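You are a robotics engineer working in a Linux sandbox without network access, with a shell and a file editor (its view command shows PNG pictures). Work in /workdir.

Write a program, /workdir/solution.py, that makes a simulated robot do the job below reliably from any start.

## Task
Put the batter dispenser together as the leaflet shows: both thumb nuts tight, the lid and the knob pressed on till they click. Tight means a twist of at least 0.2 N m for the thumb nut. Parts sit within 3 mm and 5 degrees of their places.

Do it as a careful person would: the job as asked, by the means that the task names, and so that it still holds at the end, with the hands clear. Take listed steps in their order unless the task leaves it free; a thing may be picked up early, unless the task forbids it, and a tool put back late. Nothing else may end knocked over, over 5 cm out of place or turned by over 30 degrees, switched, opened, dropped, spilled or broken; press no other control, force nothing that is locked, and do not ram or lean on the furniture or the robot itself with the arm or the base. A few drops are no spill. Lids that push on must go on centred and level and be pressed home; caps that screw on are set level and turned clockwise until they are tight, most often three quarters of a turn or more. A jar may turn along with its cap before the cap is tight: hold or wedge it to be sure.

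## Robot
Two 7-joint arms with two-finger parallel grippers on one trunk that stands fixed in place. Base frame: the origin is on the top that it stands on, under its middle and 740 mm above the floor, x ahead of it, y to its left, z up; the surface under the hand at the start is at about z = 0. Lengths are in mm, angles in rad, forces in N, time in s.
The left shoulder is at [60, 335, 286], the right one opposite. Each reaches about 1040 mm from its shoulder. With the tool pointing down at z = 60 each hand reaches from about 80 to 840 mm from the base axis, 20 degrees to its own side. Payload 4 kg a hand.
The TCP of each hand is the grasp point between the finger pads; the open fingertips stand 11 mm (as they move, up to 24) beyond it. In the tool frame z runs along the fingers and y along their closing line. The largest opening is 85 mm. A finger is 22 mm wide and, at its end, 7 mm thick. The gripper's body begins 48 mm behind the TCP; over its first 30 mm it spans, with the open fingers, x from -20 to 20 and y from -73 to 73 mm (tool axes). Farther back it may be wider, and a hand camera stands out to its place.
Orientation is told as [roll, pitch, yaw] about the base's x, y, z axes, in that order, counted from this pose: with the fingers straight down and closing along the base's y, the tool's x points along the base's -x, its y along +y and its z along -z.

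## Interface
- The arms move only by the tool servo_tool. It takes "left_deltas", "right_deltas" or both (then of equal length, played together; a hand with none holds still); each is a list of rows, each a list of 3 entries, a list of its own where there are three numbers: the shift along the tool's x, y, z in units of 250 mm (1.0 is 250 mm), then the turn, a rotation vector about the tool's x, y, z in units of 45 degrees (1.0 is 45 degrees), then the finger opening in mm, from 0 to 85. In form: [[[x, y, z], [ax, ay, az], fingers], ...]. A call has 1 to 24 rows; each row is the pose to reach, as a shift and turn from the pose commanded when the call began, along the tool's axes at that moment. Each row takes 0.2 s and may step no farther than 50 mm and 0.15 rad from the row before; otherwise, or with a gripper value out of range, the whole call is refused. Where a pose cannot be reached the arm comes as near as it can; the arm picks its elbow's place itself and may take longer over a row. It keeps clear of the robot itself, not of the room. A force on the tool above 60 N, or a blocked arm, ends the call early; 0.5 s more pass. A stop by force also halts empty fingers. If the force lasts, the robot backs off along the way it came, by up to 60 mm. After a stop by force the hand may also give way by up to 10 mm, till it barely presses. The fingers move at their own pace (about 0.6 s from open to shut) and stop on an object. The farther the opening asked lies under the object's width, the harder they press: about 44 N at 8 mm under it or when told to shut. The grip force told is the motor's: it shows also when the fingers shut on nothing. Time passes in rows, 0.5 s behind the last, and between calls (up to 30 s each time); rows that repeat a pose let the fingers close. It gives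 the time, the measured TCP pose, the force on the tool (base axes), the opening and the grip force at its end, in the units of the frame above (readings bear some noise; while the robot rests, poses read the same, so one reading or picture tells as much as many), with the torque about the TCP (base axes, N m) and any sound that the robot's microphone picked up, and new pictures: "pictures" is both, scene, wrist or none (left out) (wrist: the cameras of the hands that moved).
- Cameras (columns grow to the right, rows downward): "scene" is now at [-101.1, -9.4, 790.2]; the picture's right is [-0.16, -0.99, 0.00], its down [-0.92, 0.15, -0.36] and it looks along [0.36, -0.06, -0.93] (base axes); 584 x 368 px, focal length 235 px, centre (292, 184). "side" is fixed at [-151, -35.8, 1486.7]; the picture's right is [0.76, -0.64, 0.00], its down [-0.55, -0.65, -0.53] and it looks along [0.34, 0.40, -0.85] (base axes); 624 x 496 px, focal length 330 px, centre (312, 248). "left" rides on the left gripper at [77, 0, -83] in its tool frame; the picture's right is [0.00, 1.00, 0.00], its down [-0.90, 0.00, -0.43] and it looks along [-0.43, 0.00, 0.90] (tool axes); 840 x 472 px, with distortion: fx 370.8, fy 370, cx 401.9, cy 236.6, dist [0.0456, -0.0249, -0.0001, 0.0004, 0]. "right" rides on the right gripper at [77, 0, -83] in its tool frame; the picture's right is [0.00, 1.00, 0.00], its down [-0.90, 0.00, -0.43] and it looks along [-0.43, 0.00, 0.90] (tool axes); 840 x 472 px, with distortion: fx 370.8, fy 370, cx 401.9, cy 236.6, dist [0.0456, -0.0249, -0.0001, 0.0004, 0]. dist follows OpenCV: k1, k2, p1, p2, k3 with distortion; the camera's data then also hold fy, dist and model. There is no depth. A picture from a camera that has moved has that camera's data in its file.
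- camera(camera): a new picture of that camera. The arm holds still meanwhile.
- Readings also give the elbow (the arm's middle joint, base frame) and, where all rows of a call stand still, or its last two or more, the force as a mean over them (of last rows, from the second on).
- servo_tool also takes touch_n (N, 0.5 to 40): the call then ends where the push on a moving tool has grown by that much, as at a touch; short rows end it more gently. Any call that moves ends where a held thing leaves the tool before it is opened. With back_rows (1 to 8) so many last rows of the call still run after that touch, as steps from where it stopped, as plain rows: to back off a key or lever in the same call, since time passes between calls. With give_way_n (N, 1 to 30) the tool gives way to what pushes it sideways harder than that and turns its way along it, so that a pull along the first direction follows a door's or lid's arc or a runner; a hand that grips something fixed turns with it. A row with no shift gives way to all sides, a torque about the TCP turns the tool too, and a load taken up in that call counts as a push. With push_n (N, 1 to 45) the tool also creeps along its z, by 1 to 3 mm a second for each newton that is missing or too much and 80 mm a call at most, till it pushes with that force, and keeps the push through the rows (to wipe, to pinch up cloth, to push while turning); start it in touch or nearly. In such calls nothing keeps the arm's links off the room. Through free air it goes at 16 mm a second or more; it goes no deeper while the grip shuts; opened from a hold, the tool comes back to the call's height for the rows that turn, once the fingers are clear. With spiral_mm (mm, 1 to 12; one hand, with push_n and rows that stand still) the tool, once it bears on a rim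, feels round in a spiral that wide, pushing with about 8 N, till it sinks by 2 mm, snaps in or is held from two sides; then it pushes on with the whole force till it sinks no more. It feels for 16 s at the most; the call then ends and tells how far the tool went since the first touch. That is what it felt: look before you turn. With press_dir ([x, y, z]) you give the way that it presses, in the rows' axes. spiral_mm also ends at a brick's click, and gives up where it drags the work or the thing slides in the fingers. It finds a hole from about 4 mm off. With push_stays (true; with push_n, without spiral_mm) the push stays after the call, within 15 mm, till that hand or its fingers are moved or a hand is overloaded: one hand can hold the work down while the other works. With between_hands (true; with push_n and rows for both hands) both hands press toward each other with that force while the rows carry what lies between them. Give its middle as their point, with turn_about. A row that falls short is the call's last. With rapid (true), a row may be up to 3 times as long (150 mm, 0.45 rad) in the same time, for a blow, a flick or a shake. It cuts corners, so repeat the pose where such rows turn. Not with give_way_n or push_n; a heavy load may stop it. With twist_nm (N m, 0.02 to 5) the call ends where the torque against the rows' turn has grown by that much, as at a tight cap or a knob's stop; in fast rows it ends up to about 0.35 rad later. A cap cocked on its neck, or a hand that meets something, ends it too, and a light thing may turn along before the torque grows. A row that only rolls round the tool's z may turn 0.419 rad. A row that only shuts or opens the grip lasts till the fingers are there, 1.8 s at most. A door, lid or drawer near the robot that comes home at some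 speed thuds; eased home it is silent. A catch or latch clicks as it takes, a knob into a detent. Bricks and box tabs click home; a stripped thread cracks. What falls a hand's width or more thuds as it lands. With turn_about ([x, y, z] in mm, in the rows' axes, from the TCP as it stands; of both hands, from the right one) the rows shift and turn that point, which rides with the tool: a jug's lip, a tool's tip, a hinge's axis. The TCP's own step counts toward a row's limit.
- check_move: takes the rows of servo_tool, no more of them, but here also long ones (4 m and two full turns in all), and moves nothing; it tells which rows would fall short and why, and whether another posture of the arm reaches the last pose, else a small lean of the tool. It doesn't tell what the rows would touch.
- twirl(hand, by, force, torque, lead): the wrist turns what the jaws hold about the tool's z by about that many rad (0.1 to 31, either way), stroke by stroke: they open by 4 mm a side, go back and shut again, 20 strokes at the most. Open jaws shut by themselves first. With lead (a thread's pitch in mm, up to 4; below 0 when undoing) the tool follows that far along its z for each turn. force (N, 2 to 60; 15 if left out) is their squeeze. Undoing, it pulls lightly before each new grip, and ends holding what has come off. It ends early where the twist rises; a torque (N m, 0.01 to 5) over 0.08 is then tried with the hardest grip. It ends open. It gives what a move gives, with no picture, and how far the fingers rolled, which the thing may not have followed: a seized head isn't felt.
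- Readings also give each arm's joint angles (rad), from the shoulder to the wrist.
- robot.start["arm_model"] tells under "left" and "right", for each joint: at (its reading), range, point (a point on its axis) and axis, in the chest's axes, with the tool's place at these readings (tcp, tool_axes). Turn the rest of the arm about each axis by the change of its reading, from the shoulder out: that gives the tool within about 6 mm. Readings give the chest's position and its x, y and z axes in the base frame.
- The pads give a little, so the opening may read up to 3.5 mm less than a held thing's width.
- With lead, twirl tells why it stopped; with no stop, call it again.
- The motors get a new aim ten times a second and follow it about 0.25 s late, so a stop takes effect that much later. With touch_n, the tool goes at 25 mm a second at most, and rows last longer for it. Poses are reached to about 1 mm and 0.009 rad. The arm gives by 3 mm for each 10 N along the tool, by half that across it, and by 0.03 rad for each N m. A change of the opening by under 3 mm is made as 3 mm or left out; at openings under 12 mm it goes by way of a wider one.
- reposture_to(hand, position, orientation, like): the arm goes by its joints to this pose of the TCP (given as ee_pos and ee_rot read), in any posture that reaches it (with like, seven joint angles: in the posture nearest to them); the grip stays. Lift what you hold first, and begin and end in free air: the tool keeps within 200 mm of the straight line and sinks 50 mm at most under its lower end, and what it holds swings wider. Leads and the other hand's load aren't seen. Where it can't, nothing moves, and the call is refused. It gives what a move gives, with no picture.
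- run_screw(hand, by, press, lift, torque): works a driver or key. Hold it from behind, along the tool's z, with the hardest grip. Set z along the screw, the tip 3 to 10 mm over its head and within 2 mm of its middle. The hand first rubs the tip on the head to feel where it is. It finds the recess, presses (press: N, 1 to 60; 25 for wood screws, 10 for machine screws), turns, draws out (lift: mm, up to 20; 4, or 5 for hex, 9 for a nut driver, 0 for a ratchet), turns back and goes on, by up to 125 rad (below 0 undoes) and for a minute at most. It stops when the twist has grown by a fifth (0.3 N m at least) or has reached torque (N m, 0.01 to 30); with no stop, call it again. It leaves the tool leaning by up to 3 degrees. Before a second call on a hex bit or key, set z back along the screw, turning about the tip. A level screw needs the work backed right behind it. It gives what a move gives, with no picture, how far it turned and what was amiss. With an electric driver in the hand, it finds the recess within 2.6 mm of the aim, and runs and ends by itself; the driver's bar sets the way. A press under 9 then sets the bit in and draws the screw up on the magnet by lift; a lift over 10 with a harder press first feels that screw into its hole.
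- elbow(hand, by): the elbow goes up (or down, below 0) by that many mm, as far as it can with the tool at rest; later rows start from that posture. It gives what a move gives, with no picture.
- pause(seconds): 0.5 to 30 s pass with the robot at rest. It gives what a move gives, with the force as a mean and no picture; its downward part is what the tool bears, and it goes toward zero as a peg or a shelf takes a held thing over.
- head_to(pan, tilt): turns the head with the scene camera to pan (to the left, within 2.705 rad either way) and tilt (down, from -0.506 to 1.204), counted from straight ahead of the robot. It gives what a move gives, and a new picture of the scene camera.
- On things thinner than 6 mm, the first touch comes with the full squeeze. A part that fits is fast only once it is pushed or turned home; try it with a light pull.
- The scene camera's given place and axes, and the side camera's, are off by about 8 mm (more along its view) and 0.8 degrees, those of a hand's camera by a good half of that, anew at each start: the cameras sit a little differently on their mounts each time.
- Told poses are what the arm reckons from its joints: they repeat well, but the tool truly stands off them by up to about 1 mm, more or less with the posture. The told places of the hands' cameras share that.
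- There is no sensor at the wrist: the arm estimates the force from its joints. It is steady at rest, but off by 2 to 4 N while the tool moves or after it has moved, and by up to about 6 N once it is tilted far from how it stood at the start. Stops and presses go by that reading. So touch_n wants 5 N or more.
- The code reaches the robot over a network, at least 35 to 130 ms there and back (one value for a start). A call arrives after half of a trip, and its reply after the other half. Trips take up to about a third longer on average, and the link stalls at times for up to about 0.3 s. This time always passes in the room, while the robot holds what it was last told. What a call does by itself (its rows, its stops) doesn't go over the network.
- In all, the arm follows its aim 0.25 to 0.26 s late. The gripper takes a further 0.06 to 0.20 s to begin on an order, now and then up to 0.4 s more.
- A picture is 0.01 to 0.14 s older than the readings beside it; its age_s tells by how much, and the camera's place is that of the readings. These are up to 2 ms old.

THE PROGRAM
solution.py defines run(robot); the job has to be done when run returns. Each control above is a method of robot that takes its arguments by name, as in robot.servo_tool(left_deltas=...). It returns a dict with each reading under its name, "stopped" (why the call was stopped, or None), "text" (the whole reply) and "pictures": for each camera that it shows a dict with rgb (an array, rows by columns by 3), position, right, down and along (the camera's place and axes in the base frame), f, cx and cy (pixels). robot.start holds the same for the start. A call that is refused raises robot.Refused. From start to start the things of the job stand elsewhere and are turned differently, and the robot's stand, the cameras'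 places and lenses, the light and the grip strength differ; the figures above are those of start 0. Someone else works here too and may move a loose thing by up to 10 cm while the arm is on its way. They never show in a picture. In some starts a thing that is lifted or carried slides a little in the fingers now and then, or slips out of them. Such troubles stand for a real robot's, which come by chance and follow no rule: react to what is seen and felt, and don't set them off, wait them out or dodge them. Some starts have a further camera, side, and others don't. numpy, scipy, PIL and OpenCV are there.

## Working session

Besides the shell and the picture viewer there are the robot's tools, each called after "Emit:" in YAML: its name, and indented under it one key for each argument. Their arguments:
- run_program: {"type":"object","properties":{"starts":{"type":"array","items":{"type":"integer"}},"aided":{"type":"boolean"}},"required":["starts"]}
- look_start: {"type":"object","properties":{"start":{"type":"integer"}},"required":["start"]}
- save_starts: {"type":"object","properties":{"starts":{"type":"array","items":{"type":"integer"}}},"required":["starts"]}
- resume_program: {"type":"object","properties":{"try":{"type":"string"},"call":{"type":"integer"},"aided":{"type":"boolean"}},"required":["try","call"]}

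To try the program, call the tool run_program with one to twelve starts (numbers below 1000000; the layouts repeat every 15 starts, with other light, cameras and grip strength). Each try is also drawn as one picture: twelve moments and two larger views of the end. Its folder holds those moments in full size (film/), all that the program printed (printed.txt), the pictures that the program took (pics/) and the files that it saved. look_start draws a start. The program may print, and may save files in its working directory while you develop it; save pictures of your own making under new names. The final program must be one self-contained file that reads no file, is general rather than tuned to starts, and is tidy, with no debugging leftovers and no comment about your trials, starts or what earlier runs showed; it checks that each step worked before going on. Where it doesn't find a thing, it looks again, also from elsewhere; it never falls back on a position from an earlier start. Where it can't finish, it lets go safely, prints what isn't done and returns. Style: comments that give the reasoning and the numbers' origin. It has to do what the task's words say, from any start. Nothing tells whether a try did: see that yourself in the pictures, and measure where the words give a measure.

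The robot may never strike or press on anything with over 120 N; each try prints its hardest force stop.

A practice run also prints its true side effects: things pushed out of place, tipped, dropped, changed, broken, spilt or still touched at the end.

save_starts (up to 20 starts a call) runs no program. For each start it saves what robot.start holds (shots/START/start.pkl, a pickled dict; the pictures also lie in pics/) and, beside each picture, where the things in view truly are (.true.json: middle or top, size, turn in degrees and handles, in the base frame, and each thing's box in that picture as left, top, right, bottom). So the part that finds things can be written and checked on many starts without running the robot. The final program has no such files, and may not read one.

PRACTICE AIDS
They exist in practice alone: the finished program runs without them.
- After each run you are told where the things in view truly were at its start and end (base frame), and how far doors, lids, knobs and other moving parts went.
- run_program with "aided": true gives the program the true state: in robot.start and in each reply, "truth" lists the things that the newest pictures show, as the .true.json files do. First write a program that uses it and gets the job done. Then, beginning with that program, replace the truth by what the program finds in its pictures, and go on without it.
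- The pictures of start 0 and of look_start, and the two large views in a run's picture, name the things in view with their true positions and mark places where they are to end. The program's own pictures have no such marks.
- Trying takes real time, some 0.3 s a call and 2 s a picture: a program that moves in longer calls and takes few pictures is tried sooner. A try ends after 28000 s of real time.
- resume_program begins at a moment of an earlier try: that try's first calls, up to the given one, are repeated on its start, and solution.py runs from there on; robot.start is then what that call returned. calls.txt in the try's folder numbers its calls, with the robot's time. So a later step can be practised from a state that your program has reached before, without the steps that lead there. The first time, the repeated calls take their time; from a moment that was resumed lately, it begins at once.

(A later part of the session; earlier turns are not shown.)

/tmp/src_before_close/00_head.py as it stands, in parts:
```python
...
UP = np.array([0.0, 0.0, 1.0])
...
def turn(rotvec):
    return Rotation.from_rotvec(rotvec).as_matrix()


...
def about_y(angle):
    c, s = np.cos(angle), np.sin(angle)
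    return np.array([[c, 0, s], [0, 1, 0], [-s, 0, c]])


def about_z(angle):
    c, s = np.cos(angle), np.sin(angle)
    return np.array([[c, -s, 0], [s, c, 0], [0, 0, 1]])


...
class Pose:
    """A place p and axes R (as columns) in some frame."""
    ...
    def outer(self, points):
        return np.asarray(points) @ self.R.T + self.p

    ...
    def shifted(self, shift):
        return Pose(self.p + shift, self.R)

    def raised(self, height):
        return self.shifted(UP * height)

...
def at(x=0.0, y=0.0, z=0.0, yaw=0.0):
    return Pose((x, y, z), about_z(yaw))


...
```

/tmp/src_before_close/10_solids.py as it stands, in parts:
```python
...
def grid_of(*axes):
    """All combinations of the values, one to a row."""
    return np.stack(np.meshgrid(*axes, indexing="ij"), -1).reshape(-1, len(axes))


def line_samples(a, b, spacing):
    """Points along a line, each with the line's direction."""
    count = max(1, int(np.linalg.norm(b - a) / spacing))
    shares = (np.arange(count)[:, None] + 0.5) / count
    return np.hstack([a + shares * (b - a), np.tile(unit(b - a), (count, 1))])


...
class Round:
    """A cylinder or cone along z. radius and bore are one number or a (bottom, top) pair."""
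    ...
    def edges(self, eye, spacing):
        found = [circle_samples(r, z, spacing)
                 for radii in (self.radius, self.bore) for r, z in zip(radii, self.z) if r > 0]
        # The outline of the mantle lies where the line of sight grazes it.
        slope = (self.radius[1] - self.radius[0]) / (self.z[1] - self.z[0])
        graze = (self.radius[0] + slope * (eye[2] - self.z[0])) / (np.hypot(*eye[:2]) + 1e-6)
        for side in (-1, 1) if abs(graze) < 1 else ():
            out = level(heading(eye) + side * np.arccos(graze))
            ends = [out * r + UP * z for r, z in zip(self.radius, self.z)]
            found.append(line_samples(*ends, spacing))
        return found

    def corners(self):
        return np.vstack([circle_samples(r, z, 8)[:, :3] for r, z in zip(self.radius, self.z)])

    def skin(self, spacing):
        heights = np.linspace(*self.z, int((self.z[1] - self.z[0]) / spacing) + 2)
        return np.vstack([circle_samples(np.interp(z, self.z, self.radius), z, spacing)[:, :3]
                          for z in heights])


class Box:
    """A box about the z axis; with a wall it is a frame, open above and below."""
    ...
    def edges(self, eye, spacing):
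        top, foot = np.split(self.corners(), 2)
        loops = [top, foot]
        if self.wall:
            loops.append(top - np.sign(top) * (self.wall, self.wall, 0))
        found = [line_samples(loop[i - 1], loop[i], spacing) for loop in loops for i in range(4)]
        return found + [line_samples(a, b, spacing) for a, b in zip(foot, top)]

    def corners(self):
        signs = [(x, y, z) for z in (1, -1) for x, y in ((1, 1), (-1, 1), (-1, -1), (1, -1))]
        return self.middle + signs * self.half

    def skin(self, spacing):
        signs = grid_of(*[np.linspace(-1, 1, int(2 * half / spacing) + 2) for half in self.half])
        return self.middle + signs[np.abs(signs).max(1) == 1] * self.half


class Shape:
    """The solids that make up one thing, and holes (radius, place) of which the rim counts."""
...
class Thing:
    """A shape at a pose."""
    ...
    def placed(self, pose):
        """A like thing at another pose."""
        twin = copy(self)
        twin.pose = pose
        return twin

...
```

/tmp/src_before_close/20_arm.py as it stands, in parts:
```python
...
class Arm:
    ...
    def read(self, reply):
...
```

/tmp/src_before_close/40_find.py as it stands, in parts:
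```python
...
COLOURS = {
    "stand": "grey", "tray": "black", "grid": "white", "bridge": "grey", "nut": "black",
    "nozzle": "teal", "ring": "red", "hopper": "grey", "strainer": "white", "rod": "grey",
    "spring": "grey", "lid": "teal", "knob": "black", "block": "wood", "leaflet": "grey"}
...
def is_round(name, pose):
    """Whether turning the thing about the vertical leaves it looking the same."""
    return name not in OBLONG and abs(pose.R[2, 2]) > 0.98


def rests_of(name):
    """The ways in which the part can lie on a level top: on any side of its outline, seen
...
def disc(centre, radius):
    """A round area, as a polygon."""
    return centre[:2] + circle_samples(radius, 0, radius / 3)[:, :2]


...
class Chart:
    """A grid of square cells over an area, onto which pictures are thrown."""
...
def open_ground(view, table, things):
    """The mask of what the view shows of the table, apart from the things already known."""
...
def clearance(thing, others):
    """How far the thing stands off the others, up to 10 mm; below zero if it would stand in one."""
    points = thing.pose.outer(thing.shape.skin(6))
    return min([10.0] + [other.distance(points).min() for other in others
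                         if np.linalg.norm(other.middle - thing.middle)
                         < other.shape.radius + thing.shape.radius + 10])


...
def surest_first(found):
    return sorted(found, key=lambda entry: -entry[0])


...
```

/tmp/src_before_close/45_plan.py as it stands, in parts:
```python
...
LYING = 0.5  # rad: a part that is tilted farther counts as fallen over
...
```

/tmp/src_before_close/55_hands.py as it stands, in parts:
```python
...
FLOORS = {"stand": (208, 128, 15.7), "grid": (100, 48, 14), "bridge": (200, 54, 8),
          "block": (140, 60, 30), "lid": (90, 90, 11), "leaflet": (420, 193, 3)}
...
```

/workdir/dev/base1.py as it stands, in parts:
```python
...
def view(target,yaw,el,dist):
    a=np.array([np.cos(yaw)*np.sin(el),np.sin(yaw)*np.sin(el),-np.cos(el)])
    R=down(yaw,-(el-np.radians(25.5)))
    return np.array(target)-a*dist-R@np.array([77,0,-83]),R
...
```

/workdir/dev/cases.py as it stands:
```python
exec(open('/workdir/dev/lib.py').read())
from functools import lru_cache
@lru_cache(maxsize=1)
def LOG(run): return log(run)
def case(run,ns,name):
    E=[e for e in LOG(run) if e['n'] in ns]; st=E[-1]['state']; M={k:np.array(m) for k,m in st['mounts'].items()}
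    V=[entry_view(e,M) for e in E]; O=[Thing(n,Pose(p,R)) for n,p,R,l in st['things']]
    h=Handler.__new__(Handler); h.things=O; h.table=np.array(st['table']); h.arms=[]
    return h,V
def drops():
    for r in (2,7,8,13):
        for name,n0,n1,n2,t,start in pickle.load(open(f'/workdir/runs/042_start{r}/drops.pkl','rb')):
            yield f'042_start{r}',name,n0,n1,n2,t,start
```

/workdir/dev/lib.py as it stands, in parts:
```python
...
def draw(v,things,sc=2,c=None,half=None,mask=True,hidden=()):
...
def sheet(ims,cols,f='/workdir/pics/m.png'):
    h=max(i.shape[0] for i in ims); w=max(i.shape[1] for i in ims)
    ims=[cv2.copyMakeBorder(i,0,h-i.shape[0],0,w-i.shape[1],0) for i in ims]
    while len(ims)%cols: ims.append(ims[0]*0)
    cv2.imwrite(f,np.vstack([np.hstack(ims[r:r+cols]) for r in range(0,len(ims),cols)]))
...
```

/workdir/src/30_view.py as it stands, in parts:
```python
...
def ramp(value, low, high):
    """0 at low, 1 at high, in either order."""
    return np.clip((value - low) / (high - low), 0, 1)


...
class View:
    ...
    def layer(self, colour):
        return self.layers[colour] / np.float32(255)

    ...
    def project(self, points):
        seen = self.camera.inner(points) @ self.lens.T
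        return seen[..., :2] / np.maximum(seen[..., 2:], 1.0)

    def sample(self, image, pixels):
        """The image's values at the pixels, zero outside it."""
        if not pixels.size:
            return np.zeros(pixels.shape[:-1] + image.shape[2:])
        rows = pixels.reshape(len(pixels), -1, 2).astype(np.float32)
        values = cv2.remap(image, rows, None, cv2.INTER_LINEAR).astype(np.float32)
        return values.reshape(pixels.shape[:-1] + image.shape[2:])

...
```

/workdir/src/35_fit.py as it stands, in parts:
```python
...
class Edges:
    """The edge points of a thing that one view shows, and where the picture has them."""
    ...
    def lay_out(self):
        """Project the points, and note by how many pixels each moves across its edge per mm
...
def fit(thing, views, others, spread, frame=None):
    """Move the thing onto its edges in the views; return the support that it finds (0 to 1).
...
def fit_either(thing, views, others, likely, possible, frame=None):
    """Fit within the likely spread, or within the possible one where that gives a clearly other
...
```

```bash
cd /workdir; python - <<'E'
p='src/10_solids.py'; s=open(p).read()
s=s.replace('''            found.append(line_samples(*ends, spacing))
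''','''            # A long thin shaft gets fewer points, so that its ends count too.
            found.append(line_samples(*ends, spacing * max(1, np.ptp(self.z) / self.radius[0] / 14)))
''')
open(p,'w').write(s)
E
cat > /tmp/ident.py <<'E'
def lays_near(sought, rest, views, signs, area):
    """For each heading, the place in area at which the thing, lying as rest says, covers most of
    its own colour and least of any other; each with that balance (-1 to 1)."""
    shape = sought.shape
    rest = rest.shifted(-rest.outer(shape.middle) * (1, 1, 0))
    points = shape.skin(4)
    points = rest.outer(points[::len(points) // 70 + 1])
    spots = grid_of(*[np.arange(low, high, 3.0) for low, high in zip(area.min(0), area.max(0))], [0])
    lays = []
    for yaw in np.linspace(0, 2 * np.pi, 1 if is_round(sought.name, rest) else 60, endpoint=False):
        cloud = spots[:, None] + points @ about_z(yaw).T
        balance = np.mean([view.sample(sign, view.project(cloud)).mean(1) for view, sign in zip(views, signs)], 0)
        best = np.argmax(balance - np.linalg.norm(spots - spots.mean(0), axis=1) / 2000)
        lays.append((balance[best], at(*spots[best], yaw) * rest))
    return lays

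def identify(h,name,views,area,extra=()):
    others=h.others(); found=[]; floors=[(None,0,area)]
    for floor in others:
        if floor.name in FLOORS:
            length, width, height = FLOORS[floor.name]
            top = floor.pose.outer(Box(length, width, 0, height).corners()[:4])
            size, common = cv2.intersectConvexConvex(np.float32(top[:, :2]), np.float32(area))
            if size > 100: floors.append((floor,top[0,2],common[:,0]))
    for floor,z,ar in floors:
        beside=[t for t in others if t is not floor]
        signs=[cv2.GaussianBlur(open_ground(v,h.table,beside)*v.layer(COLOURS[name])-v.free*v.layer('table'),(0,0),2) for v in views]
        rests=[r.raised(z) for r in rests_of(name)]
        groups=[[r] for r in rests]
        if name=='rod' and not floor:
            P=[Pose(R=turn((np.pi/2+a,0,0))) for a in np.arange(-.36,.4,.12)]
            groups.append([p.raised(dz-Thing(name,p).bottom) for p in P for dz in (0,7,15) if dz==0 or abs(p.tilt-np.pi/2)<.15])
        for group in groups:
            lays=surest_first([l for rest in group for l in lays_near(Thing(name),rest,views,signs,ar)]); kept=[]
            for merit,pose in lays:
                if merit>lays[0][0]-0.12 and len(kept)<16 and all(np.linalg.norm(pose.R[:,2]-k.R[:,2])>.25 for k in kept):
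                    kept.append(pose)
                    t=Thing(name,pose); spin=0 if is_round(name,pose) else .17; reach=max(5,t.shape.radius/8)
                    s=fit(t,views,others,(reach,reach,0.5,0,0,spin))
                    found.append([s,merit,t,beside])
    found.sort(key=lambda f:-f[0]-f[1]); out=[]
    for s,merit,t,beside in found[:10]:
        s2=fit_either(t,views,others,(3,3,.5,0,0,.05),(6,6,6,.15,.15,.1))
        E=[Edges(v,t,others) for v in views]
        out.append((s2*ramp(merit,0,.3),s,s2,merit,clearance(t,others),np.mean([e.share for e in E]),t))
    return sorted(out,key=lambda f:-f[0])
E
python /tmp/t13.py
```

```text
start2 spring 90 [0.42 s0.71/0.72 m0.17 c10 v0.9 t89 e1.2] [0.42 s0.71/0.72 m0.17 c10 v0.9 t89 e1.2] [0.15 s0.48/0.60 m0.07 c10 v1.0 t15 e10.9] 0s
start2 rod 87 [0.50 s0.49/0.50 m0.33 c-2 v1.0 t86 e1.3] [0.45 s0.34/0.45 m0.40 c-2 v0.9 t91 e1.7] [0.38 s0.38/0.38 m0.42 c6 v1.0 t89 e10.1] 2s
start2 nut 0 [0.63 s0.62/0.63 m0.73 c10 v1.0 t0 e1.2] [0.37 s0.36/0.37 m0.71 c10 v1.0 t53 e3.1] [0.36 s0.37/0.36 m0.72 c10 v1.0 t53 e3.6] 1s
start2 nut 50 [0.61 s0.60/0.61 m0.75 c6 v1.0 t53 e0.9] [0.43 s0.42/0.43 m0.72 c6 v1.0 t53 e3.1] [0.38 s0.36/0.38 m0.79 c6 v1.0 t89 e3.1] 2s
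start2 hopper 64 [0.13 s0.11/0.13 m0.65 c10 v1.0 t88 e25.3] [0.12 s0.12/0.12 m0.67 c10 v1.0 t64 e20.4] [0.11 s0.11/0.11 m0.65 c5 v0.9 t88 e36.8] 5s
start7 knob 0 [0.73 s0.73/0.73 m0.44 c10 v1.0 t0 e0.9] [0.28 s0.27/0.28 m0.50 c10 v1.0 t179 e2.9] [0.27 s0.27/0.27 m0.45 c10 v1.0 t89 e0.3] 2s
start7 spring 0 [0.84 s0.79/0.84 m0.73 c10 v1.0 t0 e0.9] [0.55 s0.56/0.55 m0.42 c10 v0.8 t89 e14.8] [0.55 s0.56/0.55 m0.42 c10 v0.8 t89 e14.9] 0s
start7 rod 87 [0.18 s0.33/0.45 m0.12 c2 v0.9 t93 e1.0] [0.08 s0.47/0.48 m0.05 c2 v0.8 t89 e2.3] [0.00 s0.37/0.37 m-0.00 c-1 v0.8 t103 e11.9] 1s
start7 nut 90 [0.67 s0.67/0.67 m0.69 c10 v1.0 t89 e1.0] [0.39 s0.38/0.39 m0.62 c10 v1.0 t89 e4.8] [0.35 s0.35/0.35 m0.57 c10 v1.0 t89 e1.1] 1s
start7 nut 0 [0.65 s0.65/0.65 m0.66 c10 v1.0 t0 e1.0] [0.38 s0.38/0.38 m0.66 c10 v1.0 t53 e2.6] [0.35 s0.34/0.35 m0.69 c10 v1.0 t89 e5.7] 1s
start7 nozzle 0 [0.61 s0.60/0.61 m0.59 c10 v1.0 t0 e0.7] [0.33 s0.29/0.33 m0.65 c10 v1.0 t179 e1.6] [0.21 s0.20/0.21 m0.59 c10 v1.0 t55 e11.1] 3s
start7 hopper 64 [0.17 s0.13/0.17 m0.60 c10 v1.0 t64 e10.7] [0.15 s0.15/0.15 m0.60 c10 v1.0 t180 e20.2] [0.12 s0.12/0.12 m0.61 c10 v1.0 t64 e16.8] 5s
start8 knob 0 [0.77 s0.77/0.77 m0.59 c10 v1.0 t0 e1.1] [0.35 s0.25/0.35 m0.61 c10 v1.0 t168 e10.5] [0.33 s0.21/0.33 m0.62 c10 v1.0 t54 e6.2] 2s
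start8 spring 0 [0.79 s0.78/0.79 m0.65 c10 v1.0 t0 e0.9] [0.38 s0.36/0.46 m0.25 c10 v1.0 t75 e19.8] [0.38 s0.36/0.46 m0.25 c10 v1.0 t104 e19.8] 0s
start8 rod 96 [0.35 s0.42/0.43 m0.24 c-2 v1.0 t83 e14.7] [0.28 s0.19/0.31 m0.27 c-2 v1.0 t96 e24.2] [0.25 s0.32/0.33 m0.23 c-7 v0.7 t110 e3.1] 2s
start8 nut 90 [0.69 s0.67/0.69 m0.52 c10 v1.0 t89 e1.8] [0.49 s0.43/0.49 m0.54 c10 v1.0 t89 e7.0] [0.38 s0.38/0.38 m0.42 c10 v1.0 t53 e2.9] 1s
start8 nozzle 55 [0.51 s0.50/0.51 m0.70 c10 v1.0 t55 e0.7] [0.36 s0.21/0.36 m0.65 c10 v1.0 t125 e1.7] [0.20 s0.20/0.20 m0.65 c10 v1.0 t0 e9.6] 3s
start8 hopper 65 [0.70 s0.31/0.70 m0.70 c1 v1.0 t64 e1.1] [0.16 s0.16/0.16 m0.78 c-2 v1.0 t64 e23.9] [0.16 s0.15/0.16 m0.78 c-2 v1.0 t88 e4.4] 5s
start13 knob 180 [0.73 s0.73/0.73 m0.57 c10 v1.0 t180 e0.5] [0.30 s0.29/0.30 m0.40 c10 v1.0 t89 e6.3] [0.30 s0.30/0.30 m0.45 c10 v1.0 t72 e6.1] 2s
start13 spring 0 [0.88 s0.87/0.88 m0.58 c10 v1.0 t0 e1.4] [0.39 s0.43/0.55 m0.21 c10 v1.0 t105 e18.2] [0.39 s0.43/0.55 m0.21 c10 v1.0 t74 e18.2] 1s
start13 rod 87 [0.54 s0.37/0.54 m0.34 c9 v0.9 t86 e2.6] [0.51 s0.41/0.52 m0.30 c10 v1.0 t84 e1.2] [0.41 s0.33/0.41 m0.35 c7 v0.9 t88 e6.7] 2s
start13 nut 0 [0.59 s0.59/0.59 m0.72 c6 v1.0 t0 e0.9] [0.37 s0.37/0.37 m0.69 c5 v1.0 t53 e2.9] [0.35 s0.34/0.35 m0.70 c4 v1.0 t53 e2.8] 1s
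start13 nut 0 [0.60 s0.60/0.60 m0.64 c10 v1.0 t0 e0.9] [0.40 s0.38/0.40 m0.67 c10 v1.0 t53 e2.4] [0.35 s0.34/0.35 m0.72 c10 v1.0 t53 e3.2] 1s
start13 nozzle 0 [0.60 s0.60/0.60 m0.54 c10 v1.0 t0 e1.4] [0.34 s0.32/0.34 m0.59 c10 v1.0 t179 e1.9] [0.24 s0.24/0.24 m0.59 c7 v1.0 t55 e9.2] 4s
start13 hopper 89 [0.15 s0.14/0.15 m0.64 c2 v0.9 t64 e15.6] [0.13 s0.13/0.13 m0.74 c9 v0.9 t64 e20.8] [0.13 s0.12/0.13 m0.70 c10 v0.9 t88 e17.3] 5s
 nut 90 [0.60 s0.56/0.60 m0.50 c10 v1.0 t89 e1.4] [0.45 s0.45/0.45 m0.57 c10 v1.0 t89 e6.6] [0.37 s0.35/0.37 m0.46 c10 v1.0 t53 e2.7] 1s
 nut -1 [0.36 s0.19/0.36 m0.88 c1 v0.8 t92 e28.0] [0.35 s0.19/0.35 m0.86 c-3 v0.8 t63 e29.5] [0.35 s0.20/0.35 m0.86 c-1 v0.9 t91 e28.5] 3s
 nut 50 [0.55 s0.55/0.55 m0.60 c2 v1.0 t53 e0.7] [0.34 s0.34/0.34 m0.67 c2 v1.0 t53 e0.9] [0.31 s0.31/0.31 m0.69 c1 v1.0 t53 e2.2] 1s
 nut 180 [0.43 s0.34/0.43 m0.33 c10 v1.0 t0 e2.2] [0.43 s0.53/0.54 m0.24 c10 v1.0 t179 e1.8] [0.40 s0.37/0.40 m0.30 c10 v1.0 t89 e4.7] 1s
```

```bash
cd /workdir; cat > /tmp/ident.py <<'E'
def scan(thing, views, others, reach):
    """Shift the thing over the table by up to reach, to where most of its edges meet like edges."""
    steps = np.linspace(-reach, reach, 21); shifts = grid_of(steps, steps, [0]); merit = 0
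    for view in views:
        e = Edges(view, thing, others)
        if e.share > 0.1:
            e.lay_out(); k = len(e.points) // 150 + 1
            pixels = view.project(shifts[:, None] + thing.pose.outer(e.points[::k]))
            maps = edge_maps(e.view, max(1, round(reach / 14 / e.pixel)))
            sector = np.rint(np.arctan2(e.normal[::k, 1], e.normal[::k, 0]) / np.pi * 8).astype(int) % 8
            merit = merit + sum(view.sample(maps[s], pixels[:, sector == s] * e.view.lens[0,0]/view.lens[0,0]).sum(1) for s in range(8)) * e.share / len(sector)
    if np.ndim(merit):
        thing.pose = thing.pose.shifted(shifts[merit.argmax()]); return merit.max()
    return 0
@lru_cache(maxsize=8)
def edge_maps(view, blur):
    gx, gy = (cv2.Sobel(view.tone, -1, *d) / 8 for d in ((1, 0), (0, 1))); out = []
    full = np.sqrt((gx**2+gy**2).sum(2))
    for a in np.arange(8) * np.pi / 8:
        s = np.linalg.norm(np.cos(a) * gx + np.sin(a) * gy, axis=2)
        out.append(cv2.GaussianBlur((np.sqrt(ramp(s - view.grain, 0, 1.5)) * (s / (full + 1e-6)) ** 8 * view.free).astype(np.float32), (0, 0), blur))
    return out
exec(open('/tmp/cand2.py').read())
def identify(h,name,views,area,extra=()):
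    others=h.others(); found=[]; floors=[(None,0,area)]
    for floor in others:
        if floor.name in FLOORS:
            length, width, height = FLOORS[floor.name]
            top = floor.pose.outer(Box(length, width, 0, height).corners()[:4])
            size, common = cv2.intersectConvexConvex(np.float32(top[:, :2]), np.float32(area))
            if size > 100: floors.append((floor,top[0,2],common[:,0]))
    for floor,z,ar in floors:
        beside=[t for t in others if t is not floor]; masks=[open_ground(v,h.table,beside) for v in views]
        rests=[r.raised(z) for r in rests_of(name)]
        if name=='rod' and not floor: rests+=[rests[1].raised(dz) for dz in (10,20,30)]
        for rest in rests:
            for merit,pose in candidates2(Thing(name),rest,views,masks,ar,1,15 if name!='rod' else 10):
                t=Thing(name,pose); spin=0 if is_round(name,pose) else .12; reach=max(6,t.shape.radius/8)
                if MODE&1 and name=='hopper': scan(t,views,others,30)
                s=fit(t,views,others,(reach,reach,0.5,0,0,spin))
                found.append([s,merit,t,beside])
    found.sort(key=lambda f:-f[0]*ramp(f[1],0,.3)); out=[]
    for s,merit,t,beside in found[:10]:
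        s2=fit_either(t,views,others,(4,4,.5,0,0,.08),(6,6,8,.2,.2,.1))
        s2=fit(t,views,others,(1,1,1,.02,.02,.02))
        E=[Edges(v,t,others) for v in views]
        out.append((s2*ramp(merit,0,.3),s,s2,merit,clearance(t,others),np.mean([e.share for e in E]),t))
    return sorted(out,key=lambda f:-f[0])
import os; MODE=int(os.environ.get('MODE',0))
if MODE&2:
    def colour(self, views, masks, colour, height):
        total, count = np.zeros((2, *self.size[::-1]), np.float32)
        for view, mask in zip(views, masks):
            camera = view.camera
            plane = np.c_[(self.cell, 0, 0), (0, self.cell, 0), np.r_[self.corner, height] - camera.p]
            seen, value = (cv2.warpPerspective(image, view.lens @ camera.R.T @ plane, self.size, flags=cv2.INTER_LINEAR | cv2.WARP_INVERSE_MAP) for image in (mask, view.layer(colour)))
            total, count = total + seen * value, count + seen
        return (total+0.6*np.maximum(.5-count,0)) / np.maximum(count, 0.5)
    Chart.colour=colour
E
cat > /tmp/cand2.py <<'E'
def candidates2(thing, rest, views, masks, area, count, sectors=1):
    name, shape = thing.name, thing.shape
    chart = Chart(area, shape.radius, max(2.0, shape.radius / 30))
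    rest = rest.shifted(-rest.outer(shape.middle) * (1, 1, 0))
    corners = rest.outer(shape.corners)
    wide = np.hypot(*corners[:, :2].T)
    height = corners[wide > 0.97 * wide.max(), 2].max() if rest.tilt < LYING or rest.tilt>3 else rest.outer(shape.middle)[2]
    colour = chart.colour(views, masks, COLOURS[name], height)
    half = int(wide.max() / chart.cell) + 7
    yaws = np.zeros(1) if is_round(name, rest) else np.linspace(0, np.pi, 30, endpoint=False)
    found = []
    for sector in np.array_split(yaws, min(sectors, len(yaws))):
        merits = []
        for yaw in sector:
            body = np.zeros((2 * half + 1,) * 2, np.float32)
            for solid in shape.solids:
                outline = (at(yaw=yaw) * rest * solid.place).outer(solid.corners())[:, :2]
                outline = np.rint(outline / chart.cell + half).astype(np.int32)
                cv2.fillConvexPoly(body, cv2.convexHull(outline), 1)
            halo = cv2.dilate(body, None, iterations=5) - cv2.dilate(body, None)
            merits.append(cv2.filter2D(colour, -1, body / body.sum() - halo / halo.sum()))
        best = np.max(merits, 0) * chart.mask(area)
        for _ in range(count):
            if best.max() < 0.1: break
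            row, column = np.unravel_index(best.argmax(), best.shape)
            yaw = sector[np.argmax([merit[row, column] for merit in merits])]
            x, y = chart.corner + chart.cell * np.array([column, row])
            ends = (0, np.pi) if name in ("block", "leaflet") or 0.2 < rest.tilt < 3 else (0,)
            found += [(float(best.max()), at(x, y, 0, yaw + end) * rest) for end in ends]
            cv2.circle(best, (int(column), int(row)), int(max(15, wide.max() / 2) / chart.cell), 0, -1)
    return found
E
(MODE=1 python /tmp/t13.py hopper rod > /tmp/o1 &  MODE=2 python /tmp/t13.py hopper rod > /tmp/o2; wait); cat /tmp/o1; echo; cat /tmp/o2
```

```text
start2 rod 87 [0.47 s0.24/0.47 m0.30 c-2 v1.0 t86 e1.3] [0.41 s0.38/0.41 m0.72 c5 v1.0 t87 e13.9] [0.38 s0.24/0.38 m0.55 c-1 v1.0 t93 e6.5] 8s
start2 hopper 64 [0.65 s0.62/0.65 m0.73 c10 v1.0 t64 e1.0] [0.14 s0.13/0.14 m0.61 c10 v1.0 t65 e3.4] [0.14 s0.12/0.14 m0.73 c10 v1.0 t87 e3.9] 23s
start7 rod 87 [0.56 s0.54/0.56 m0.52 c3 v0.8 t85 e0.8] [0.42 s0.32/0.42 m0.52 c3 v0.9 t93 e1.0] [0.41 s0.24/0.41 m0.35 c-1 v0.7 t76 e9.3] 7s
start7 hopper 64 [0.67 s0.44/0.67 m0.81 c6 v1.0 t64 e0.9] [0.16 s0.15/0.16 m0.80 c10 v1.0 t179 e20.6] [0.15 s0.14/0.15 m0.72 c10 v1.0 t88 e31.7] 21s
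start8 rod 96 [0.45 s0.35/0.45 m0.37 c-1 v1.0 t83 e14.7] [0.44 s0.26/0.44 m0.37 c-8 v0.6 t97 e30.2] [0.42 s0.34/0.47 m0.27 c-13 v0.6 t95 e15.4] 5s
start8 hopper 65 [0.74 s0.70/0.74 m0.68 c1 v1.0 t64 e1.0] [0.17 s0.17/0.17 m0.73 c-1 v1.0 t89 e29.1] [0.16 s0.16/0.16 m0.70 c-2 v1.0 t64 e23.8] 22s
start13 rod 87 [0.53 s0.51/0.53 m0.62 c10 v1.0 t86 e0.7] [0.43 s0.28/0.43 m0.55 c10 v1.0 t88 e6.4] [0.41 s0.42/0.41 m0.62 c7 v0.9 t86 e9.5] 5s
start13 hopper 89 [0.59 s0.58/0.59 m0.62 c5 v1.0 t89 e0.5] [0.28 s0.25/0.28 m0.62 c7 v0.8 t89 e45.9] [0.18 s0.19/0.18 m0.56 c-8 v1.0 t89 e53.5] 17s

start2 rod 87 [0.48 s0.49/0.48 m0.66 c-2 v1.0 t86 e1.2] [0.40 s0.36/0.40 m0.66 c6 v1.0 t87 e13.5] [0.35 s0.24/0.35 m0.51 c-1 v1.0 t94 e7.6] 9s
start2 hopper 64 [0.65 s0.16/0.65 m0.58 c10 v1.0 t64 e1.0] [0.14 s0.13/0.14 m0.69 c10 v1.0 t87 e3.6] [0.13 s0.13/0.13 m0.65 c10 v1.0 t89 e19.5] 20s
start7 rod 87 [0.56 s0.54/0.56 m0.59 c3 v0.8 t85 e0.7] [0.44 s0.27/0.44 m0.49 c3 v0.9 t92 e1.1] [0.44 s0.33/0.44 m0.38 c3 v0.8 t93 e17.9] 6s
start7 hopper 64 [0.67 s0.24/0.67 m0.80 c6 v1.0 t64 e0.9] [0.16 s0.15/0.16 m0.80 c10 v1.0 t179 e20.6] [0.15 s0.15/0.15 m0.70 c10 v1.0 t88 e31.7] 18s
start8 rod 96 [0.45 s0.35/0.45 m0.31 c-1 v1.0 t83 e14.7] [0.44 s0.26/0.44 m0.31 c-8 v0.6 t97 e30.2] [0.33 s0.22/0.33 m0.35 c-8 v0.6 t103 e26.9] 6s
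start8 hopper 65 [0.74 s0.29/0.74 m0.60 c1 v1.0 t64 e1.0] [0.16 s0.15/0.16 m0.53 c-2 v1.0 t64 e24.0] [0.16 s0.14/0.16 m0.63 c-2 v1.0 t87 e29.0] 18s
start13 rod 87 [0.54 s0.52/0.54 m0.56 c10 v1.0 t86 e0.7] [0.43 s0.28/0.43 m0.43 c10 v1.0 t88 e6.3] [0.43 s0.39/0.43 m0.56 c7 v0.9 t86 e9.4] 6s
start13 hopper 89 [0.28 s0.25/0.28 m0.44 c7 v0.8 t89 e46.0] [0.16 s0.14/0.16 m0.49 c5 v1.0 t89 e21.5] [0.15 s0.14/0.15 m0.53 c10 v0.9 t89 e15.2] 18s
```

```bash
cd /workdir; cat > /tmp/t15.py <<'E'
exec(open('/workdir/dev/cases.py').read()); exec(open('/tmp/ident.py').read()); ims=[]
for run,name,n0,n1,n2,t,start in drops():
    if name!='rod': continue
    c=np.array(t['centre'],float); h,V=case(run,range(n1+1,n2+1),name); O=h.things
    g=identify(h,name,V,disc(c+(7,-5,0),25))[0][-1]; R=[]
    for flip in (0,1):
        for sh in (-15,-7,0,7,15):
            x=g.placed(g.pose*at(z=79.65)*Pose(R=about_y(np.pi*flip))*at(z=sh-79.65))
            s=fit(x,V,O,(1,1,4,.01,.01,0),Pose(x.middle,x.pose.R)); s=fit(x,V,O,(1,1,1,.01,.01,.01)); R.append((s,x))
            print('%d %3d %.2f e%.1f t%d'%(flip,sh,s,np.linalg.norm(x.middle-c),np.degrees(x.pose.tilt)),end=' | ')
    print()
    if '8' in run[-1]:
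        x=min(R,key=lambda r:np.linalg.norm(r[1].middle-c))[1]
        for v in V: ims.append(draw(v,[x],2.5,c,400,hidden=O))
sheet(ims,2)
E
python /tmp/t15.py
```

```text
0 -15 0.33 e14.3 t86 | 0  -7 0.34 e7.7 t87 | 0   0 0.49 e1.1 t87 | 0   7 0.38 e2.6 t87 | 0  15 0.26 e14.5 t87 | 1 -15 0.28 e24.6 t92 | 1  -7 0.35 e17.6 t91 | 1   0 0.44 e13.8 t92 | 1   7 0.38 e10.3 t92 | 1  15 0.38 e2.0 t92 | 
0 -15 0.35 e12.8 t86 | 0  -7 0.57 e0.8 t85 | 0   0 0.55 e0.7 t85 | 0   7 0.52 e2.8 t86 | 0  15 0.35 e15.8 t86 | 1 -15 0.37 e29.0 t93 | 1  -7 0.39 e22.4 t94 | 1   0 0.42 e14.6 t94 | 1   7 0.35 e8.6 t93 | 1  15 0.43 e0.9 t93 | 
0 -15 0.30 e29.4 t83 | 0  -7 0.41 e18.4 t83 | 0   0 0.45 e14.7 t83 | 0   7 0.40 e11.1 t83 | 0  15 0.36 e2.1 t83 | 1 -15 0.31 e16.1 t96 | 1  -7 0.42 e4.4 t95 | 1   0 0.45 e1.7 t96 | 1   7 0.42 e3.2 t96 | 1  15 0.32 e18.5 t96 | 
0 -15 0.37 e13.5 t86 | 0  -7 0.45 e5.0 t86 | 0   0 0.53 e0.8 t85 | 0   7 0.48 e2.7 t86 | 0  15 0.34 e12.9 t86 | 1 -15 0.33 e27.0 t93 | 1  -7 0.44 e18.1 t93 | 1   0 0.46 e14.6 t93 | 1   7 0.35 e6.4 t93 | 1  15 0.43 e1.8 t94 | 
```

View /workdir/pics/m.png

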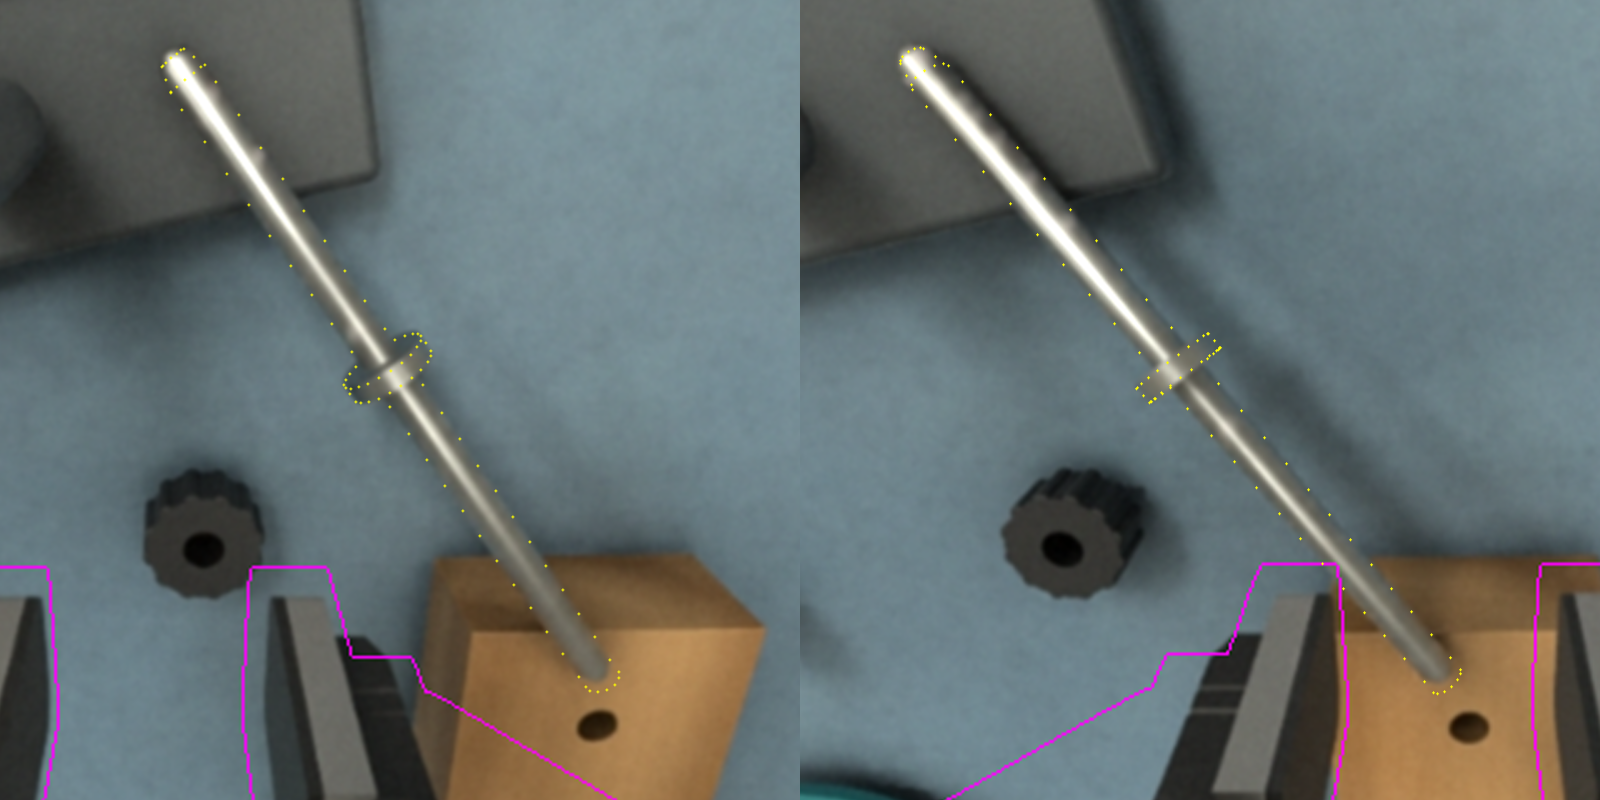

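```bash
cd /workdir; cp /tmp/src_before_close/10_solids.py src/10_solids.py; cat > /tmp/ident.py <<'E'
import os; MODE=int(os.environ.get('MODE',0))
def scan(thing, views, others):
    """Shift the thing over the table, by up to half its radius, to where the pictures change
    most across its edges. Returns how well they do (0 to 1)."""
    steps = np.linspace(-0.5, 0.5, 21) * thing.shape.radius
    shifts, merit = grid_of(steps, steps, [0]), np.zeros(len(steps) ** 2)
    for e in (Edges(view, thing, others) for view in views):
        if e.share > 0.1:
            e.lay_out()
            some = slice(None, None, len(e.points) // 120 + 1)
            pixels = e.view.project(shifts[:, None] + thing.pose.outer(e.points[some]))
            half = max(1.5, thing.shape.radius / 35 / e.pixel)
            def change(way):
                return np.linalg.norm(e.view.sample(e.view.tone, pixels + half * way) - e.view.sample(e.view.tone, pixels - half * way), axis=2)
            sharp = np.sqrt(ramp(change(e.normal[some]) - 2 * change(e.along[some]), 0, 2)) * e.view.sample(e.view.free, pixels)
            merit += e.share * sharp.mean(1) / len(views)
    thing.pose = thing.pose.shifted(shifts[merit.argmax()])
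    return merit.max()
ROD_MARKS = Shape(Round(3.5, 2, 14), Round(8, 78, 81.3))
def end_for_end(rod, views, others):
    rivals = [Thing("rod", rod.pose * Pose(UP * shift, about_y(flip)) * at(z=-72), ROD_MARKS)
              for flip in (0, np.pi) for shift in range(54, 91, 3)]
    rod.pose = max(rivals, key=lambda rival: fit(rival, views, others, (0, 0, 2, 0, 0, 0), rival.pose)).pose
exec(open('/tmp/cand2.py').read())
def identify(h,name,views,area,extra=()):
    others=h.others(); found=[]; floors=[(None,0,area)]
    for floor in others:
        if floor.name in FLOORS:
            length, width, height = FLOORS[floor.name]
            top = floor.pose.outer(Box(length, width, 0, height).corners()[:4])
            size, common = cv2.intersectConvexConvex(np.float32(top[:, :2]), np.float32(area))
            if size > 100: floors.append((floor,top[0,2],common[:,0]))
    for floor,z,ar in floors:
        beside=[t for t in others if t is not floor]; masks=[open_ground(v,h.table,beside) for v in views]
        rests=[r.raised(z) for r in rests_of(name)]
        if name=='rod' and not floor: rests+=[rests[1].raised(dz) for dz in (10,20,30)]
        for rest in rests:
            for merit,pose in candidates2(Thing(name),rest,views,masks,ar,1,15):
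                t=Thing(name,pose); found.append([scan(t,views,others),merit,t,beside])
    found.sort(key=lambda f:-f[0]*ramp(f[1],0,.3)); out=[]
    for k,(s,merit,t,beside) in enumerate(found[:14]):
        spin=0 if is_round(name,t.pose) else 1
        s2=fit(t,views,others,(5,5,.5,0,0,.15*spin))
        s2=fit_either(t,views,others,(3,3,.5,0,0,.06*spin),(6,6,8,.2,.2,.1))
        if name=='rod': end_for_end(t,views,others)
        s2=fit(t,views,others,(1,1,1,.02,.02,.02))
        E=[Edges(v,t,others) for v in views]
        out.append((s2*ramp(merit,0,.3),s,k,merit,clearance(t,others),np.mean([e.share for e in E]),t))
    return sorted(out,key=lambda f:-f[0])
E
(python /tmp/t13.py hopper rod knob > /tmp/o1 &  python /tmp/t13.py nut spring nozzle > /tmp/o2; wait); cat /tmp/o1 /tmp/o2 | sed 's/\.00 m/ m/g'
```

```text
start2 rod 87 [0.53 s0.54/1 m0.72 c-2 v1.0 t87 e1.2] [0.50 s0.48/7 m0.45 c-3 v1.0 t84 e5.1] [0.41 s0.44/11 m0.55 c-0 v1.0 t87 e6.5] 16s
start2 hopper 64 [0.65 s0.31/2 m0.71 c10 v1.0 t64 e1.0] [0.16 s0.28/4 m0.68 c8 v0.9 t88 e36.3] [0.12 s0.25/11 m0.68 c10 v1.0 t89 e19.5] 13s
start7 knob 0 [0.74 s0.91/0 m0.91 c10 v1.0 t0 e0.8] [0.42 s0.47/1 m0.88 c10 v1.0 t167 e13.7] [0.28 s0.29/13 m0.79 c10 v1.0 t90 e1.6] 4s
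start7 rod 87 [0.61 s0.36/2 m0.52 c3 v0.8 t86 e1.0] [0.45 s0.35/4 m0.42 c3 v0.6 t88 e38.6] [0.43 s0.37/1 m0.35 c3 v0.7 t78 e9.6] 14s
start7 hopper 64 [0.66 s0.59/0 m0.74 c6 v1.0 t64 e0.9] [0.16 s0.27/1 m0.80 c10 v1.0 t179 e20.6] [0.15 s0.26/6 m0.70 c10 v1.0 t88 e31.7] 13s
start8 knob 0 [0.77 s0.78/0 m0.94 c10 v1.0 t0 e1.1] [0.40 s0.36/6 m0.90 c10 v1.0 t166 e13.5] [0.34 s0.34/7 m0.83 c10 v1.0 t111 e10.5] 4s
start8 rod 96 [0.54 s0.46/3 m0.41 c1 v1.0 t96 e1.8] [0.49 s0.33/10 m0.27 c-8 v0.4 t96 e49.3] [0.45 s0.47/2 m0.37 c-8 v0.9 t93 e7.4] 12s
start8 hopper 65 [0.74 s0.34/1 m0.66 c1 v1.0 t64 e1.0] [0.16 s0.29/4 m0.69 c-2 v1.0 t63 e23.9] [0.16 s0.25/10 m0.68 c2 v1.0 t64 e2.6] 7s
start13 knob 180 [0.73 s0.76/0 m0.91 c10 v1.0 t179 e0.5] [0.54 s0.41/1 m0.72 c10 v1.0 t11 e11.4] [0.28 s0.27/7 m0.74 c6 v1.0 t89 e5.2] 2s
start13 rod 87 [0.56 s0.51/0 m0.62 c10 v1.0 t85 e0.7] [0.51 s0.47/2 m0.62 c3 v0.9 t87 e14.0] [0.48 s0.45/3 m0.55 c10 v1.0 t87 e4.8] 8s
start13 hopper 89 [0.59 s0.38/0 m0.62 c5 v1.0 t89 e0.5] [0.28 s0.26/2 m0.62 c7 v0.8 t89 e45.9] [0.15 s0.23/8 m0.58 c6 v0.9 t89 e38.3] 8s
start2 spring 90 [0.75 s0.32/4 m0.65 c10 v0.9 t87 e1.1] [0.75 s0.35/3 m0.65 c10 v0.9 t92 e1.1] 1s
start2 nut 0 [0.65 s0.58/0 m0.88 c10 v1.0 t0 e1.3] [0.39 s0.32/10 m0.91 c10 v1.0 t177 e6.6] [0.38 s0.36/4 m0.89 c10 v1.0 t51 e3.4] 4s
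start2 nut 50 [0.64 s0.35/9 m0.89 c6 v1.0 t52 e0.8] [0.44 s0.40/5 m0.88 c6 v1.0 t52 e3.3] [0.39 s0.35/10 m0.84 c6 v1.0 t88 e3.0] 4s
start7 spring 0 [0.84 s0.57/0 m0.83 c10 v1.0 t0 e1.2] [0.58 s0.19/13 m0.77 c10 v0.8 t89 e15.4] [0.57 s0.22/10 m0.76 c10 v0.8 t90 e15.4] 1s
start7 nut 90 [0.68 s0.57/1 m0.86 c10 v1.0 t89 e1.0] [0.43 s0.37/13 m0.78 c10 v1.0 t53 e2.7] [0.40 s0.38/7 m0.93 c10 v1.0 t90 e5.0] 4s
start7 nut 0 [0.65 s0.61/0 m0.93 c10 v1.0 t0 e1.0] [0.43 s0.36/13 m0.95 c10 v1.0 t178 e6.0] [0.39 s0.41/6 m0.92 c10 v1.0 t52 e2.4] 4s
start7 nozzle 0 [0.61 s0.55/0 m0.86 c10 v1.0 t0 e0.7] [0.35 s0.37/1 m0.88 c10 v1.0 t179 e2.3] [0.22 s0.25/3 m0.76 c10 v1.0 t56 e10.5] 9s
start8 spring 0 [0.84 s0.68/0 m0.78 c10 v1.0 t1 e1.3] [0.50 s0.34/2 m0.66 c10 v1.0 t79 e20.5] [0.49 s0.25/9 m0.67 c10 v1.0 t106 e19.9] 1s
start8 nut 90 [0.69 s0.45/2 m0.78 c10 v1.0 t89 e1.9] [0.48 s0.50/1 m0.81 c10 v1.0 t90 e7.1] [0.43 s0.42/4 m0.70 c10 v1.0 t52 e4.2] 3s
start8 nozzle 55 [0.54 s0.40/0 m0.86 c10 v1.0 t54 e0.7] [0.36 s0.18/11 m0.84 c10 v1.0 t125 e1.7] [0.20 s0.22/2 m0.82 c10 v1.0 t1 e9.5] 8s
start13 spring 0 [0.88 s0.72/0 m0.80 c10 v1.0 t0 e1.5] [0.57 s0.40/1 m0.63 c10 v1.0 t109 e18.5] [0.55 s0.32/5 m0.63 c10 v1.0 t71 e18.6] 1s
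start13 nut 0 [0.63 s0.54/0 m0.84 c6 v1.0 t1 e1.0] [0.39 s0.31/9 m0.87 c6 v1.0 t177 e6.3] [0.38 s0.34/3 m0.85 c5 v1.0 t53 e2.8] 4s
start13 nut 0 [0.64 s0.57/0 m0.84 c10 v1.0 t1 e1.0] [0.39 s0.39/1 m0.87 c10 v1.0 t53 e2.3] [0.39 s0.32/8 m0.89 c10 v1.0 t177 e6.0] 3s
start13 nozzle 0 [0.60 s0.43/0 m0.85 c10 v1.0 t0 e1.4] [0.35 s0.37/1 m0.86 c10 v1.0 t179 e2.5] [0.25 s0.26/4 m0.79 c7 v1.0 t56 e8.9] 10s
 nut 90 [0.60 s0.45/0 m0.76 c10 v1.0 t89 e1.4] [0.44 s0.35/9 m0.67 c10 v1.0 t90 e4.5] [0.44 s0.37/6 m0.76 c10 v1.0 t89 e6.5] 3s
 nut -1 [0.90 s0.26/0 m0.64 c-7 v0.2 t114 e14.6] [0.66 s0.23/8 m0.62 c-4 v0.1 t51 e16.4] [0.52 s0.22/13 m0.61 c-7 v0.1 t90 e15.7] 3s
 nut 50 [0.60 s0.35/11 m0.87 c1 v1.0 t51 e0.8] [0.41 s0.37/7 m0.86 c1 v1.0 t11 e3.2] [0.40 s0.37/6 m0.85 c-0 v1.0 t53 e3.6] 4s
 nut 180 [0.54 s0.64/0 m0.39 c10 v1.0 t179 e1.9] [0.49 s0.46/1 m0.32 c10 v1.0 t0 e3.8] [0.47 s0.36/9 m0.39 c10 v1.0 t50 e5.1] 3s
```

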